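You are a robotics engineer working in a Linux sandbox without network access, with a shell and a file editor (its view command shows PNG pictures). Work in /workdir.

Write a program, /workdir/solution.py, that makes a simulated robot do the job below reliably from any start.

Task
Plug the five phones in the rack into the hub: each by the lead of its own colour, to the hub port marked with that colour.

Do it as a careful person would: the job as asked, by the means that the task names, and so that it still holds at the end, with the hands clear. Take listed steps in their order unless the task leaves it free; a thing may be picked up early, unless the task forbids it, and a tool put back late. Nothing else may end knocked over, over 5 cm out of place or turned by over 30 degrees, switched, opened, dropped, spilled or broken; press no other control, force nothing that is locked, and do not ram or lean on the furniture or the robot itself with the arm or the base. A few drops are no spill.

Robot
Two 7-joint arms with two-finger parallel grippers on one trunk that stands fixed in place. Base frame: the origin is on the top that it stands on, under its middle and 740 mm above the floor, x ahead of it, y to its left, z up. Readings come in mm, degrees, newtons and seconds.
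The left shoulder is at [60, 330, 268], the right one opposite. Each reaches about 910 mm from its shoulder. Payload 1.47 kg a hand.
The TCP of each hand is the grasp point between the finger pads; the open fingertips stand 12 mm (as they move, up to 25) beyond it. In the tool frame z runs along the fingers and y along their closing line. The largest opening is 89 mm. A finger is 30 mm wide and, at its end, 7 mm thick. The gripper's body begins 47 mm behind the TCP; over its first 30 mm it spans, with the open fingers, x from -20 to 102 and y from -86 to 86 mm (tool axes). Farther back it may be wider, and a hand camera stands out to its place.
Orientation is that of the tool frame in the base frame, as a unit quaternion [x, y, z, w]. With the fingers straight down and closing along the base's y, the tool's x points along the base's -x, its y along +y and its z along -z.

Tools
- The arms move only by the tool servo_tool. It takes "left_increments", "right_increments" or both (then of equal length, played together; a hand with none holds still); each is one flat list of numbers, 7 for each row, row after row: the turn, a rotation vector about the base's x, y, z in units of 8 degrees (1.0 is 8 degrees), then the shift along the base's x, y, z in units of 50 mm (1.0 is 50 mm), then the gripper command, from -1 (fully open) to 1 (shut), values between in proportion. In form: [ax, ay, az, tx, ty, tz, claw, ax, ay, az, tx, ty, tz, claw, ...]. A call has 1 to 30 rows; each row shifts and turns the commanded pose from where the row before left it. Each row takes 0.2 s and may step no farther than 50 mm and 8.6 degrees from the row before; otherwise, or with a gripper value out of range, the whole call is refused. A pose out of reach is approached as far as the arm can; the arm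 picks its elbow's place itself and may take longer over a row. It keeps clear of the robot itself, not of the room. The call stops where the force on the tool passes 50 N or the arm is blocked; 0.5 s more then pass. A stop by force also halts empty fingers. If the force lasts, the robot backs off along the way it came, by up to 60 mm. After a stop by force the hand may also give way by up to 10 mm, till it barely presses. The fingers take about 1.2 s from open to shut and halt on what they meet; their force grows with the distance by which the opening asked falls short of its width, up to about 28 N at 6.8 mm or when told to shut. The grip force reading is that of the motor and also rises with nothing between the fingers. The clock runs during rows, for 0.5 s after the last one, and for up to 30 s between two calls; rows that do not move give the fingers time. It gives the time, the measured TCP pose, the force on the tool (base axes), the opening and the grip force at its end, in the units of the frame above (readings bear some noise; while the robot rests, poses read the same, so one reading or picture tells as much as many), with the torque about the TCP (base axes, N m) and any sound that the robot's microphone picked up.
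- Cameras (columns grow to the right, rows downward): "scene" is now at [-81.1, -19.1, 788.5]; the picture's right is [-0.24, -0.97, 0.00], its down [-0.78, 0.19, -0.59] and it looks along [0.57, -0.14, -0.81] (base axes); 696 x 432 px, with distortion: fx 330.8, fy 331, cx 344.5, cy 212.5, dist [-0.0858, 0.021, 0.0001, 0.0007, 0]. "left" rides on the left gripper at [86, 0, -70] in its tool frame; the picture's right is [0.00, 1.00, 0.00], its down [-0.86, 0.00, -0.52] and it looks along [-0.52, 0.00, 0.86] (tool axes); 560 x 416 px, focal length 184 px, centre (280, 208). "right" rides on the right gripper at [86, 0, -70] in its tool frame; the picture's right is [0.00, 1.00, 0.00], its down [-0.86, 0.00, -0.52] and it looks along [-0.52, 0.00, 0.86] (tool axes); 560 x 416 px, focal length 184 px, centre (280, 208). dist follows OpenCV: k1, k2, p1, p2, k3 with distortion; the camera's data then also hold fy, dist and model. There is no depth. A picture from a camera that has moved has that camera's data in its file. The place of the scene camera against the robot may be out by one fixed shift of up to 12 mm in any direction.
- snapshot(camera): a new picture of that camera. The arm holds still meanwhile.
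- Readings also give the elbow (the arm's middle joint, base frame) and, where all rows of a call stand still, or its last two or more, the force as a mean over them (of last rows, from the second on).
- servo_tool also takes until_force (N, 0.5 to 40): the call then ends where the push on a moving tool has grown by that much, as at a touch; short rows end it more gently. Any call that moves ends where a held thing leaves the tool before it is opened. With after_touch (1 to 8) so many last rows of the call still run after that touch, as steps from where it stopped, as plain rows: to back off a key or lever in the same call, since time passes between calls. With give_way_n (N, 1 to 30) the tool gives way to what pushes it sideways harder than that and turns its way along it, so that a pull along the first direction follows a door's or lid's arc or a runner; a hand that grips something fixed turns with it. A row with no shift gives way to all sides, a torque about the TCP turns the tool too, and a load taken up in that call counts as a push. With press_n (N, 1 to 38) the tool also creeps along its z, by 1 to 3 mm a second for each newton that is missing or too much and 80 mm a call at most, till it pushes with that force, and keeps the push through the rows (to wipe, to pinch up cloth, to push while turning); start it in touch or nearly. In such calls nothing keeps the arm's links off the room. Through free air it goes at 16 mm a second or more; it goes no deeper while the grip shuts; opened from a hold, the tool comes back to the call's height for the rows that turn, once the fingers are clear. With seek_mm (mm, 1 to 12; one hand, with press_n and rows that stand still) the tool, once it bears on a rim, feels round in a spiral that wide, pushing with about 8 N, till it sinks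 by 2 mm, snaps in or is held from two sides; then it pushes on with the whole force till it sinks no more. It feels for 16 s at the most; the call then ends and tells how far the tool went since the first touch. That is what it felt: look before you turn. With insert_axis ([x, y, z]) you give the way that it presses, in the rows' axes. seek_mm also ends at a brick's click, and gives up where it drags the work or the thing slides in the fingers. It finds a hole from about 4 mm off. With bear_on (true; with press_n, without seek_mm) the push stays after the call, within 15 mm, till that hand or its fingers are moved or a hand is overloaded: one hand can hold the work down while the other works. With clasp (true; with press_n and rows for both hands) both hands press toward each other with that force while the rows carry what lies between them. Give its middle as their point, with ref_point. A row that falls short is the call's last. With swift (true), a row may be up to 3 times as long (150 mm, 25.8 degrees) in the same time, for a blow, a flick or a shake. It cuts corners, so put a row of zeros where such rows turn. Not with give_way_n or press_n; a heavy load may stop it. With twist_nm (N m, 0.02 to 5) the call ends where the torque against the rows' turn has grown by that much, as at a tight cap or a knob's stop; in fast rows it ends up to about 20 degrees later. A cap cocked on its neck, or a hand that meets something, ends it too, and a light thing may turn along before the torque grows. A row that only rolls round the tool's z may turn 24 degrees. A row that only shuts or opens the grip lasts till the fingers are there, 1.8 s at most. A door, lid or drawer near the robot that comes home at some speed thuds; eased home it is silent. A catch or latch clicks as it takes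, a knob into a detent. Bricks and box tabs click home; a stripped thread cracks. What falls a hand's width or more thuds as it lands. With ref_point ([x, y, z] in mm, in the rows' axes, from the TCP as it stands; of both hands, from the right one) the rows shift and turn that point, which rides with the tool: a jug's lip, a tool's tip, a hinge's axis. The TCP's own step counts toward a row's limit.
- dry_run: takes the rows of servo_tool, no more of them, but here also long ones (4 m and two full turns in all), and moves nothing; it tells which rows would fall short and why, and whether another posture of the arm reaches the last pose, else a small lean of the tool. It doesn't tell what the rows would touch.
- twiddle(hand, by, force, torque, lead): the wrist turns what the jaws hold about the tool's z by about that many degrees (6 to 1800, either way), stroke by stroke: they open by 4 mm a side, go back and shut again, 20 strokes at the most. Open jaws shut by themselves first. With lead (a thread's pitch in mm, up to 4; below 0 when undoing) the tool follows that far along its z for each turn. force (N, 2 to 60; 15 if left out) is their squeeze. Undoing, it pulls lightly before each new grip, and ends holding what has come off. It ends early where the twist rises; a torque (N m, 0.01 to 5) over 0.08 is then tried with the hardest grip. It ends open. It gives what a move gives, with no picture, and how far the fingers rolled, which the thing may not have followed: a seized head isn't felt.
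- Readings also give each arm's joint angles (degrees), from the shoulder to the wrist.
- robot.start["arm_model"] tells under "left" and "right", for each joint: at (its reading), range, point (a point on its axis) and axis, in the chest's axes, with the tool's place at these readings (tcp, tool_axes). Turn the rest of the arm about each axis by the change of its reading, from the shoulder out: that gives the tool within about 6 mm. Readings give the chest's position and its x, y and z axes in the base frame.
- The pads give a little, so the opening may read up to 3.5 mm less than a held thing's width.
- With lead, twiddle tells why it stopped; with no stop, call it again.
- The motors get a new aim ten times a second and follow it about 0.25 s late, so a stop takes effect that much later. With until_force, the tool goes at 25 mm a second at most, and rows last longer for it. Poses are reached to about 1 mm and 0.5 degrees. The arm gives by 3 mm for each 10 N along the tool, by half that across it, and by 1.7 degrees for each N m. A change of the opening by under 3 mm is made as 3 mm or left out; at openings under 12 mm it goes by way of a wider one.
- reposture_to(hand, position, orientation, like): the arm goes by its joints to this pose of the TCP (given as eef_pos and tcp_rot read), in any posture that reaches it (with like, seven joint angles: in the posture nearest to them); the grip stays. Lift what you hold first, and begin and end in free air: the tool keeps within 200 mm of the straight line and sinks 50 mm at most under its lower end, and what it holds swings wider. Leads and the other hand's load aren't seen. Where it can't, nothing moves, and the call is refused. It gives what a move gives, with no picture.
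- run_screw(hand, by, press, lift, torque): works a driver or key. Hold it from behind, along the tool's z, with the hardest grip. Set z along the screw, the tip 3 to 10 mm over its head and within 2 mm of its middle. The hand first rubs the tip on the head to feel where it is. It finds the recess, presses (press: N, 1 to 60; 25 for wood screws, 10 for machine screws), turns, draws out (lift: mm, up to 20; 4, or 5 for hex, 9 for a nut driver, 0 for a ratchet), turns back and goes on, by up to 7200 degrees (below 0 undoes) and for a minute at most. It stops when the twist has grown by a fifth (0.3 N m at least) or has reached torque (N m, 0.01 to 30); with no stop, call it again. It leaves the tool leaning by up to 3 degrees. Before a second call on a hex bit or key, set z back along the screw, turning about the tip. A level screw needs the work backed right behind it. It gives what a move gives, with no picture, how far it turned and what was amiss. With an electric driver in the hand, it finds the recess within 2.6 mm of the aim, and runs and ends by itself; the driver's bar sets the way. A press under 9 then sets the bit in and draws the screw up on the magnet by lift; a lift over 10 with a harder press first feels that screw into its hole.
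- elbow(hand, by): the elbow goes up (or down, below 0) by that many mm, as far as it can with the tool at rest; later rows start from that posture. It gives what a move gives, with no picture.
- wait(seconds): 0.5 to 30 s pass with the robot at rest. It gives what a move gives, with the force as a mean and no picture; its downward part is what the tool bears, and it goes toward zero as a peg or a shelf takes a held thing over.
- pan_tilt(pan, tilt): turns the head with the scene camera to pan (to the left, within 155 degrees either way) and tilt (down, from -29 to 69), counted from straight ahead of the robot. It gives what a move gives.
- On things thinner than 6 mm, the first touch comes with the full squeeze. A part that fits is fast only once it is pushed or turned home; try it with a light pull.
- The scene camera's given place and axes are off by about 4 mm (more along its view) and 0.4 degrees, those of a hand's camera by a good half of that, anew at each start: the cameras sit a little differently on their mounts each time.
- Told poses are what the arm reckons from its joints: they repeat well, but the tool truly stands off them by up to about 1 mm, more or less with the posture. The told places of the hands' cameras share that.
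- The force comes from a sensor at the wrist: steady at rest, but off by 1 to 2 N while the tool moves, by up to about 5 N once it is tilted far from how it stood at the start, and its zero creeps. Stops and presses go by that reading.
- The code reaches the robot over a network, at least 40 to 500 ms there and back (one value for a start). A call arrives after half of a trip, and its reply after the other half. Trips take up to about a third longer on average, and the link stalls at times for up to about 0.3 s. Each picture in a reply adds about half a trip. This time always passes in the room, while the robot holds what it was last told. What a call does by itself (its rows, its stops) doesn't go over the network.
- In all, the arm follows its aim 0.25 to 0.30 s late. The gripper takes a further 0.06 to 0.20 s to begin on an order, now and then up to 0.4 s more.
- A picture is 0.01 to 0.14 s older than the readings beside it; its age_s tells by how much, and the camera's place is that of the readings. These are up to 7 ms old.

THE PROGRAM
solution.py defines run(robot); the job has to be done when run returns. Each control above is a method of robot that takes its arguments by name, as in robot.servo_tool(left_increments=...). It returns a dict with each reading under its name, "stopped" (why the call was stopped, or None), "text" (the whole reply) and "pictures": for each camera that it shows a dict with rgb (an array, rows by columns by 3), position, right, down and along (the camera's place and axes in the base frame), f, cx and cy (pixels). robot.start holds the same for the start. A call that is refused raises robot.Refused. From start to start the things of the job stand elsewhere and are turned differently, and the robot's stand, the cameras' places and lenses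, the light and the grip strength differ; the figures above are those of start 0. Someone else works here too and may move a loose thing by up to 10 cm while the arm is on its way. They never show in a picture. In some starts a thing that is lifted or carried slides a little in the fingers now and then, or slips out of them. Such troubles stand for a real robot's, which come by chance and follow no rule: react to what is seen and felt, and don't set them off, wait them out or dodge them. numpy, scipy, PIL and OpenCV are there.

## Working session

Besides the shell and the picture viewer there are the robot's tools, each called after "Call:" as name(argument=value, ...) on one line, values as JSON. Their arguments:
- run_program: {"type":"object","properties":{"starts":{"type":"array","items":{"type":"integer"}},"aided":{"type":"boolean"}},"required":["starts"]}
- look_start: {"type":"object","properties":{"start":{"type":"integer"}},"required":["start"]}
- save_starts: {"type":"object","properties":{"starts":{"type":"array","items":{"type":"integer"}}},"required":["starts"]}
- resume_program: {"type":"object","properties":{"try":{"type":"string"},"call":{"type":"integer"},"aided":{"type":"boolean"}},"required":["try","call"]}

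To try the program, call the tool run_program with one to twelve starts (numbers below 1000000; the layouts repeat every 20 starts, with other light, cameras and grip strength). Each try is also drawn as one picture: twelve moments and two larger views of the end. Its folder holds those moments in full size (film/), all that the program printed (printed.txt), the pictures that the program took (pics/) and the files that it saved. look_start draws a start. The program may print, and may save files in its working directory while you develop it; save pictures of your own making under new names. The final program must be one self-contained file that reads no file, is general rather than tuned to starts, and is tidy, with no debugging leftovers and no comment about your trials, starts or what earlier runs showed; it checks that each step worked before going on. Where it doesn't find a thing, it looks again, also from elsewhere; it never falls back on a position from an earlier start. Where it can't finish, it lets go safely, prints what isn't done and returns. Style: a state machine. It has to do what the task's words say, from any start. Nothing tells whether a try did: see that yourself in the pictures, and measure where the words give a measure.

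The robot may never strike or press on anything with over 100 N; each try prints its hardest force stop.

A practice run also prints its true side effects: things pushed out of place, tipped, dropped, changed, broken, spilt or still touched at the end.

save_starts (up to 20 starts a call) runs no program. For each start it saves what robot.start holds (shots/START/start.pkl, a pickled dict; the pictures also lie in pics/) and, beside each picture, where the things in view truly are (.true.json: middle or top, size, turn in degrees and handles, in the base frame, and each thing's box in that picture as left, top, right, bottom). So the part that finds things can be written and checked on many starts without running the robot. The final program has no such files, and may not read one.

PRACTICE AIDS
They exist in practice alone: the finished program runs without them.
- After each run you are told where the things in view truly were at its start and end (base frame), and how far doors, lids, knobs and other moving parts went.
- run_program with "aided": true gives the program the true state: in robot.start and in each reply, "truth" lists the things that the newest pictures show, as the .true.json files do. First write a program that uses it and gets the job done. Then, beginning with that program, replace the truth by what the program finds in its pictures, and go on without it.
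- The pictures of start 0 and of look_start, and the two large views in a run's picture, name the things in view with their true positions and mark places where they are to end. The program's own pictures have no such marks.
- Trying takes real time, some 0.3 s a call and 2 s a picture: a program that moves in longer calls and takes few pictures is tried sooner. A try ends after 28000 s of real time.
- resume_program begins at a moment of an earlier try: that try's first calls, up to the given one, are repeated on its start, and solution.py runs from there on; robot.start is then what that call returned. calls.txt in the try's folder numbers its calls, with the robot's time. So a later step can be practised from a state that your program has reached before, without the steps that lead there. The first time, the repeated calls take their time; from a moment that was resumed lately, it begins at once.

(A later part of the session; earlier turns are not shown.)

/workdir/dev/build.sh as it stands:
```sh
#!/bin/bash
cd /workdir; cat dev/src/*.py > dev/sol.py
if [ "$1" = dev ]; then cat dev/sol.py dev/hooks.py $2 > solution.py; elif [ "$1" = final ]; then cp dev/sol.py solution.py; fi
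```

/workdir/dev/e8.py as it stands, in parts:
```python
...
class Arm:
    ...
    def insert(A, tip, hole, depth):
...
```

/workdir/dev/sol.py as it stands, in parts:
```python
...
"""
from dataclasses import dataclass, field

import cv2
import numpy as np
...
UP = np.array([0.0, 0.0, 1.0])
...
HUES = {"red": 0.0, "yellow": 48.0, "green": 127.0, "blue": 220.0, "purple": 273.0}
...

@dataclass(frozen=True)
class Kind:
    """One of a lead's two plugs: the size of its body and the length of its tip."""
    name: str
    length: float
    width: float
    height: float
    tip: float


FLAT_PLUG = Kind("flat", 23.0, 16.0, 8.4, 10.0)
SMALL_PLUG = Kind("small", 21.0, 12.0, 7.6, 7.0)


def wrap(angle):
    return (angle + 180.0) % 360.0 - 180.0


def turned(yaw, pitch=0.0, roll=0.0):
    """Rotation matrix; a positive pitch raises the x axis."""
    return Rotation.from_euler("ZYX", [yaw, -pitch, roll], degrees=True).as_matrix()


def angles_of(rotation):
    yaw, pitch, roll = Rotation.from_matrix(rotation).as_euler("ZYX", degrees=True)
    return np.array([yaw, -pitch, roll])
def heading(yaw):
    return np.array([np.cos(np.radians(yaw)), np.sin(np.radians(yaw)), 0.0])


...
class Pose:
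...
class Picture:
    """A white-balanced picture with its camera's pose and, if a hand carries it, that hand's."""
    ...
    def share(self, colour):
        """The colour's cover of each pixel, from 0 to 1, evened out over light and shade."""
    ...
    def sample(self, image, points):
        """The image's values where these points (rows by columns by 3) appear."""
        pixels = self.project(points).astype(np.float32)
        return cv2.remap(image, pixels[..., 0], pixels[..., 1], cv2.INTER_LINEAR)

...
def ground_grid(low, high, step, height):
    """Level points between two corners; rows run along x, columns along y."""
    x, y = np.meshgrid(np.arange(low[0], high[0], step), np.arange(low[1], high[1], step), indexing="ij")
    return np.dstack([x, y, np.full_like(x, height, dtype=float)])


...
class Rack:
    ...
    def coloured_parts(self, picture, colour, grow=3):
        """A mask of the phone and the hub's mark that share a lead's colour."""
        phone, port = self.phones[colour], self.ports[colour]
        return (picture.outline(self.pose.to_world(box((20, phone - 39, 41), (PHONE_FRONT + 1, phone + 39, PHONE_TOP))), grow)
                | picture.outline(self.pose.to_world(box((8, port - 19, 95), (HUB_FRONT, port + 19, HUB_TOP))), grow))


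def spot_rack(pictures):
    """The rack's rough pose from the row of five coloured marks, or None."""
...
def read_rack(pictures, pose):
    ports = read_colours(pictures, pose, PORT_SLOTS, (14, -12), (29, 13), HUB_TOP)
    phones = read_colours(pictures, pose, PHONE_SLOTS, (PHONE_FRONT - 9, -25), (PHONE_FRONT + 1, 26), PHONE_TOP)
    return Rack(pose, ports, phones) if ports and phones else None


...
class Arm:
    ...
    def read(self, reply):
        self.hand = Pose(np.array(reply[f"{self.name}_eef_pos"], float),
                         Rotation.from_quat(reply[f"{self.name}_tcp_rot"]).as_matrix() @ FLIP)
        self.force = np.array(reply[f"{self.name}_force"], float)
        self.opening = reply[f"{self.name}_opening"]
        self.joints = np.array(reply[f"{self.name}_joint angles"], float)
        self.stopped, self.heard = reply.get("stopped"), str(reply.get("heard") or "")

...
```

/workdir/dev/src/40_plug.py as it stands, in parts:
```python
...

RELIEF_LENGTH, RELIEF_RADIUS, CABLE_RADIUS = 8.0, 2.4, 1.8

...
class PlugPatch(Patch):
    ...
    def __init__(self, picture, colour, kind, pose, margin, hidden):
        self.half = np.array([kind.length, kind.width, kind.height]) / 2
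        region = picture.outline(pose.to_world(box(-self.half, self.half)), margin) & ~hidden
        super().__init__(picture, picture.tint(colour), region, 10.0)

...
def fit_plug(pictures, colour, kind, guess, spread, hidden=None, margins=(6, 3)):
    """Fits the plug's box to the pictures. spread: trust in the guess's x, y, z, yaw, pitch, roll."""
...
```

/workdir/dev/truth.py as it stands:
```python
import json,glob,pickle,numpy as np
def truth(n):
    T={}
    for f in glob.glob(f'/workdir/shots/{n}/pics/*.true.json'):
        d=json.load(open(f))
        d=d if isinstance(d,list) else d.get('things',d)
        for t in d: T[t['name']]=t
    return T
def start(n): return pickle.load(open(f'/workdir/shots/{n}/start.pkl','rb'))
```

View /workdir/tmp/a.png

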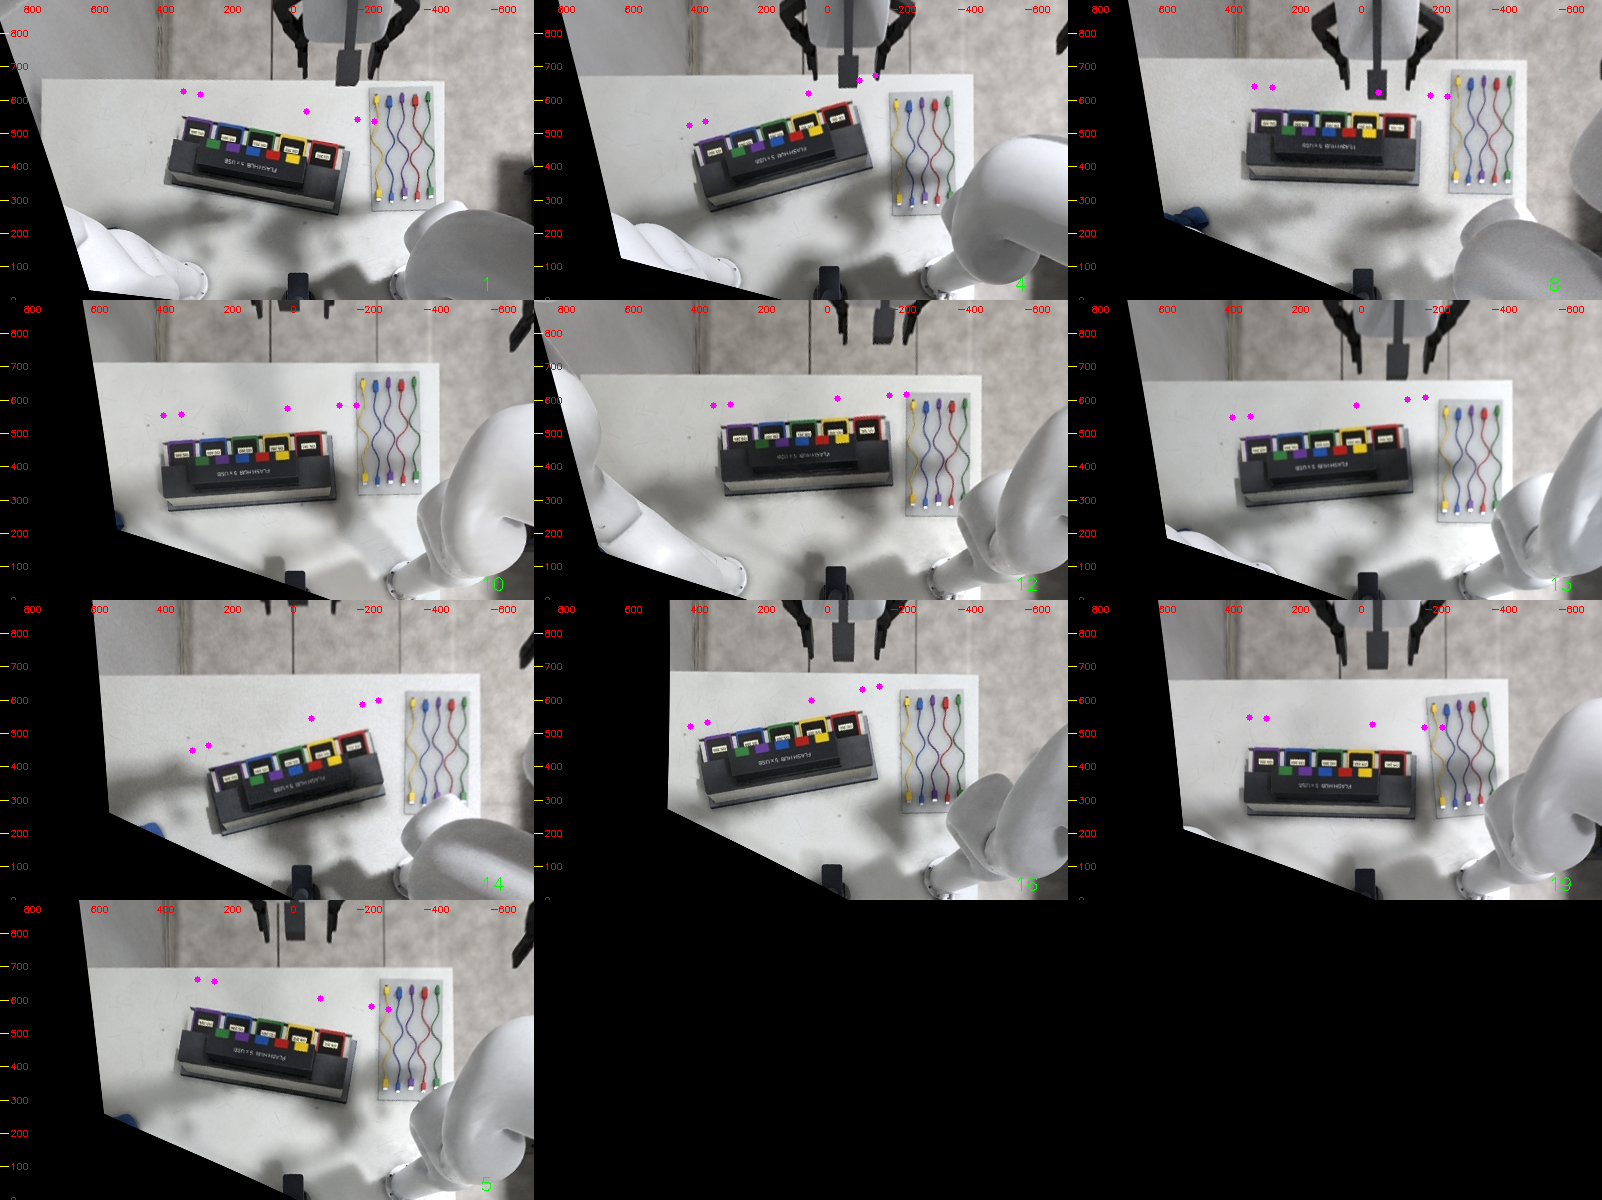

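```bash
cd /workdir; python3 - <<'E'
p='dev/src/10_geometry.py'; s=open(p).read()
a=s.index('@dataclass(frozen=True)'); b=s.index('def wrap')
s=s[:a]+'''@dataclass(frozen=True)
class Kind:
    """One of a lead's two plugs: the size of its body, and the length and thickness of its tip."""
    name: str
    length: float
    width: float
    height: float
    tip: float
    tip_height: float

    @property
    def outline(self):
        """Half the size of the sharp box that looks like the rounded body."""
        return np.array([self.length, self.width - 0.7, self.height - 1.9]) / 2

    @property
    def nose(self):
        return np.array([-self.length / 2 - self.tip, 0.0, 0.0])


FLAT_PLUG = Kind("flat", 23.0, 16.0, 8.4, 10.0, 4.5)
SMALL_PLUG = Kind("small", 21.0, 12.4, 7.6, 7.0, 2.6)


'''+s[b:]
s=s.replace("from dataclasses import dataclass, field\n","from dataclasses import dataclass\nfrom enum import Enum, auto\n")
open(p,'w').write(s)
p='dev/src/40_plug.py'; s=open(p).read()
s=s.replace("RELIEF_LENGTH, RELIEF_RADIUS, CABLE_RADIUS = 8.0, 2.4, 1.8","RELIEF_LENGTH, RELIEF_RADIUS = 8.0, 2.8")
s=s.replace("self.half = np.array([kind.length, kind.width, kind.height]) / 2","self.half = kind.outline")
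s+='''def thick_places(pictures, colour, hidden, middle, heights):
    """Places where all pictures show a lump of the colour with a cable leaving it: rough plug poses."""
    step = 2.0
    shares = [picture.share(colour) * ~mask for picture, mask in zip(pictures, hidden)]

    def common(points):
        return np.min([picture.sample(share, points) for picture, share in zip(pictures, shares)], axis=0)

    grid = ground_grid(middle - 280, middle + 280, step, 0.0)
    lumps = np.array([cv2.GaussianBlur(common(grid + z * UP), (0, 0), 4.0 / step) - 0.001 * z for z in heights])
    best, level = lumps.max(0), lumps.argmax(0)
    peaks = np.argwhere((best == cv2.dilate(best, np.ones((21, 21)))) & (best > 0.55))
    yaws, found = np.arange(0, 360, 10), []
    rings = np.array([[radius * heading(yaw) for yaw in yaws] for radius in (15, 18, 21, 24, 27)])
    for row, column in sorted(peaks, key=lambda peak: -best[tuple(peak)]):
        centre = grid[row, column] + heights[level[row, column]] * UP
        around = np.mean([picture.sample(share, centre + rings) for picture, share in zip(pictures, shares)], axis=0)
        if around[2:].mean() < 0.25:
            found.append(Pose(centre, turned(yaws[around.mean(0).argmax()])))
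    return found[:4]


def spot_plugs(pictures, colour, kinds, hidden, middle, heights=(7.0,)):
    """The lead's plugs that the pictures show, each as a list of its fits, best kind first."""
    plugs = []
    for guess in thick_places(pictures, colour, hidden, middle, heights):
        fits = [fit_plug(pictures, colour, kind, guess, (8, 8, 3, 30, 10, 5), hidden, (4, 2)) for kind in kinds]
        plugs.append(sorted(fits, key=lambda fit: fit.misfit))
    return sorted((fits for fits in plugs if fits[0].misfit < 0.25), key=lambda fits: fits[0].misfit)


'''
open(p,'w').write(s)
E
bash dev/build.sh; cat > dev/t9.py <<'E'
import sys,time,pickle; sys.path.insert(0,'/workdir/dev')
from sol import *
from truth import *
np.set_printoptions(precision=0,suppress=True,linewidth=200)
for n in [0,3,5,8,10,15,17,19]:
    s=start(n); T=truth(n); rack=read_rack([p:=Picture(s['pictures']['left'])],spot_rack([p]))
    for cam in ('left','right'):
        p=Picture(s['pictures'][cam]); out=[]; t0=time.time()
        for c in HUES:
            for f in spot_plugs([p],c,(FLAT_PLUG,SMALL_PLUG),[rack.coloured_parts(p,c)],np.array([470,-330,0.])):
                d={k:np.linalg.norm(np.array(T[f'{c} {k} plug']['centre'])-f[0].pose.pos) for k in ('flat','small')}; k=min(d,key=d.get)
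                out.append(f"{c[0]}{k[0] if d[k]<25 else '?'}{'=' if f[0].kind.name==k else 'X'}{f[0].misfit:.2f}/{f[1].misfit:.2f}/{wrap(f[0].pose.yaw-T[f'{c} {k} plug']['yaw']+90):.0f}")
        print(n,cam,round(time.time()-t0,1),' '.join(out))
E
python3 dev/t9.py
```

```text
0 left 1.8 rs=0.06/0.09/1 rfX0.08/0.10/6 yf=0.05/0.08/1 ys=0.06/0.08/-4 y?=0.12/0.41/-87 gfX0.06/0.07/-2 gs=0.13/0.14/-5 bs=0.09/0.10/-1 bf=0.11/0.11/6 b?=0.24/0.25/-160 pf=0.07/0.08/0 psX0.11/0.11/154
0 right 2.4 rs=0.04/0.08/8 rf=0.06/0.07/4 r?X0.18/0.25/-53 r?=0.24/0.28/172 yf=0.04/0.07/-5 ys=0.09/0.11/1 y?=0.21/0.28/146 y?X0.21/0.22/-56 gf=0.04/0.08/5 gs=0.07/0.15/4 bs=0.06/0.08/-2 bfX0.14/0.15/-3 b?X0.24/0.24/176 b?X0.24/0.26/-27 pf=0.06/0.07/2 ps=0.07/0.14/6
3 left 1.9 rs=0.05/0.07/-1 rf=0.08/0.08/14 yf=0.05/0.11/0 ys=0.09/0.09/3 gf=0.06/0.07/-1 gs=0.09/0.13/16 bs=0.08/0.09/1 bf=0.09/0.10/10 pf=0.06/0.07/-1 ps=0.09/0.10/16
3 right 2.2 rs=0.05/0.09/7 rf=0.07/0.08/3 yf=0.04/0.07/-2 ys=0.09/0.13/-12 y?X0.13/0.21/143 y?=0.16/0.16/-46 gf=0.05/0.07/4 gs=0.08/0.16/5 bs=0.07/0.08/1 bf=0.11/0.12/0 b?X0.16/0.28/134 pf=0.06/0.07/-1 ps=0.08/0.17/6
5 left 1.7 rs=0.05/0.08/2 rf=0.07/0.07/18 yf=0.05/0.08/1 ys=0.06/0.08/-7 y?X0.10/0.17/82 gf=0.06/0.06/1 gs=0.09/0.13/20 bs=0.07/0.09/-2 bf=0.08/0.08/13 bfX0.12/0.36/14 pf=0.06/0.08/1 ps=0.10/0.12/17
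5 right 2.5 rs=0.03/0.06/-1 rf=0.04/0.08/3 r?X0.18/0.22/-38 yf=0.03/0.05/-1 ys=0.06/0.10/4 ys=0.13/0.15/-15 y?=0.16/0.19/-42 gf=0.03/0.09/-1 gs=0.05/0.13/2 bs=0.04/0.06/-1 bf=0.06/0.09/3 b?X0.20/0.27/163 b?X0.22/0.35/178 pf=0.04/0.05/-1 ps=0.06/0.12/3 p?=0.20/0.22/146
8 left 2.2 rfX0.07/0.10/-7 rs=0.07/0.10/5 r?X0.22/0.26/21 yf=0.05/0.09/-10 ys=0.05/0.10/-4 y?X0.20/0.20/-19 gf=0.08/0.08/-6 gs=0.14/0.15/-11 bs=0.08/0.10/-1 b?X0.16/0.18/4 b?=0.24/0.25/-167 pf=0.07/0.10/-4 ps=0.17/0.22/-7
8 right 2.3 rs=0.04/0.13/2 rf=0.07/0.08/1 yf=0.04/0.09/-4 ys=0.07/0.17/1 y?=0.19/0.21/-53 y?X0.25/0.25/141 gf=0.06/0.11/-1 gs=0.08/0.15/-1 bf=0.11/0.13/-3 pf=0.05/0.08/5 ps=0.10/0.17/2
10 left 1.4 rs=0.05/0.08/1 rf=0.07/0.08/16 yf=0.04/0.08/-0 ys=0.04/0.13/-5 gf=0.06/0.07/-0 gs=0.14/1.00/-10 bs=0.09/0.10/-2 bf=0.09/0.10/10 b?=0.24/0.28/-27 pf=0.07/0.09/2 psX0.12/0.12/16
10 right 2.5 rs=0.05/0.06/1 rf=0.06/0.07/4 r?X0.13/0.19/-56 yf=0.05/0.07/-1 ys=0.07/0.09/-18 y?=0.11/0.16/156 y?X0.11/0.14/145 gf=0.05/0.06/0 gs=0.07/0.16/4 bs=0.06/0.07/-2 bf=0.09/0.10/-3 b?X0.20/0.25/-45 pf=0.05/0.06/-0 ps=0.07/0.12/5
15 left 1.9 rs=0.05/0.07/-0 rf=0.07/0.08/16 yf=0.04/0.10/-0 ys=0.08/0.09/-11 gf=0.05/0.06/-0 gs=0.10/0.12/17 bs=0.08/0.08/5 bf=0.09/0.11/8 b?X0.22/0.27/14 b?=0.23/0.25/-1 pf=0.05/0.08/3 ps=0.10/0.11/13
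15 right 2.5 rs=0.04/0.10/5 rf=0.06/0.08/1 r?=0.24/0.29/-51 yf=0.05/0.09/2 ys=0.06/0.08/1 y?=0.16/0.16/-25 y?=0.18/0.18/-47 gf=0.05/0.07/3 gs=0.07/0.16/3 bs=0.07/0.09/0 bf=0.11/0.13/-1 b?=0.23/0.24/-40 pf=0.05/0.09/6 ps=0.10/0.17/4
17 left 2.0 rs=0.05/0.07/-2 rf=0.06/0.07/12 yf=0.03/0.07/-1 ys=0.08/0.09/0 y?X0.16/0.17/25 gf=0.04/0.06/-2 gs=0.08/0.10/14 bs=0.06/0.07/-2 bfX0.08/0.08/4 pf=0.04/0.07/-1 ps=0.09/0.10/14
17 right 2.0 rs=0.05/0.08/0 rf=0.05/0.08/3 yf=0.05/0.08/-3 ys=0.05/0.12/5 y?X0.11/0.14/155 gf=0.06/0.08/3 gs=0.07/0.15/3 bs=0.07/0.09/1 bf=0.09/0.11/1 pf=0.05/0.08/6 ps=0.08/0.14/8
19 left 2.4 rf=0.07/0.07/14 rs=0.07/0.10/1 ys=0.05/0.08/-3 yf=0.06/0.09/0 y?=0.21/0.32/164 gf=0.07/0.10/2 gs=0.11/0.16/-16 bf=0.09/0.09/-0 bs=0.10/0.12/-3 pf=0.07/0.08/1 psX0.11/0.13/17
19 right 2.1 rs=0.05/0.06/1 rfX0.07/0.08/-5 yf=0.03/0.10/-0 ys=0.08/0.09/5 y?=0.15/0.21/155 y?X0.19/0.25/2 gf=0.05/0.06/1 gs=0.08/0.10/5 bs=0.05/0.07/-4 bf=0.08/0.10/-4 pf=0.05/0.05/-1 ps=0.08/0.14/8
```

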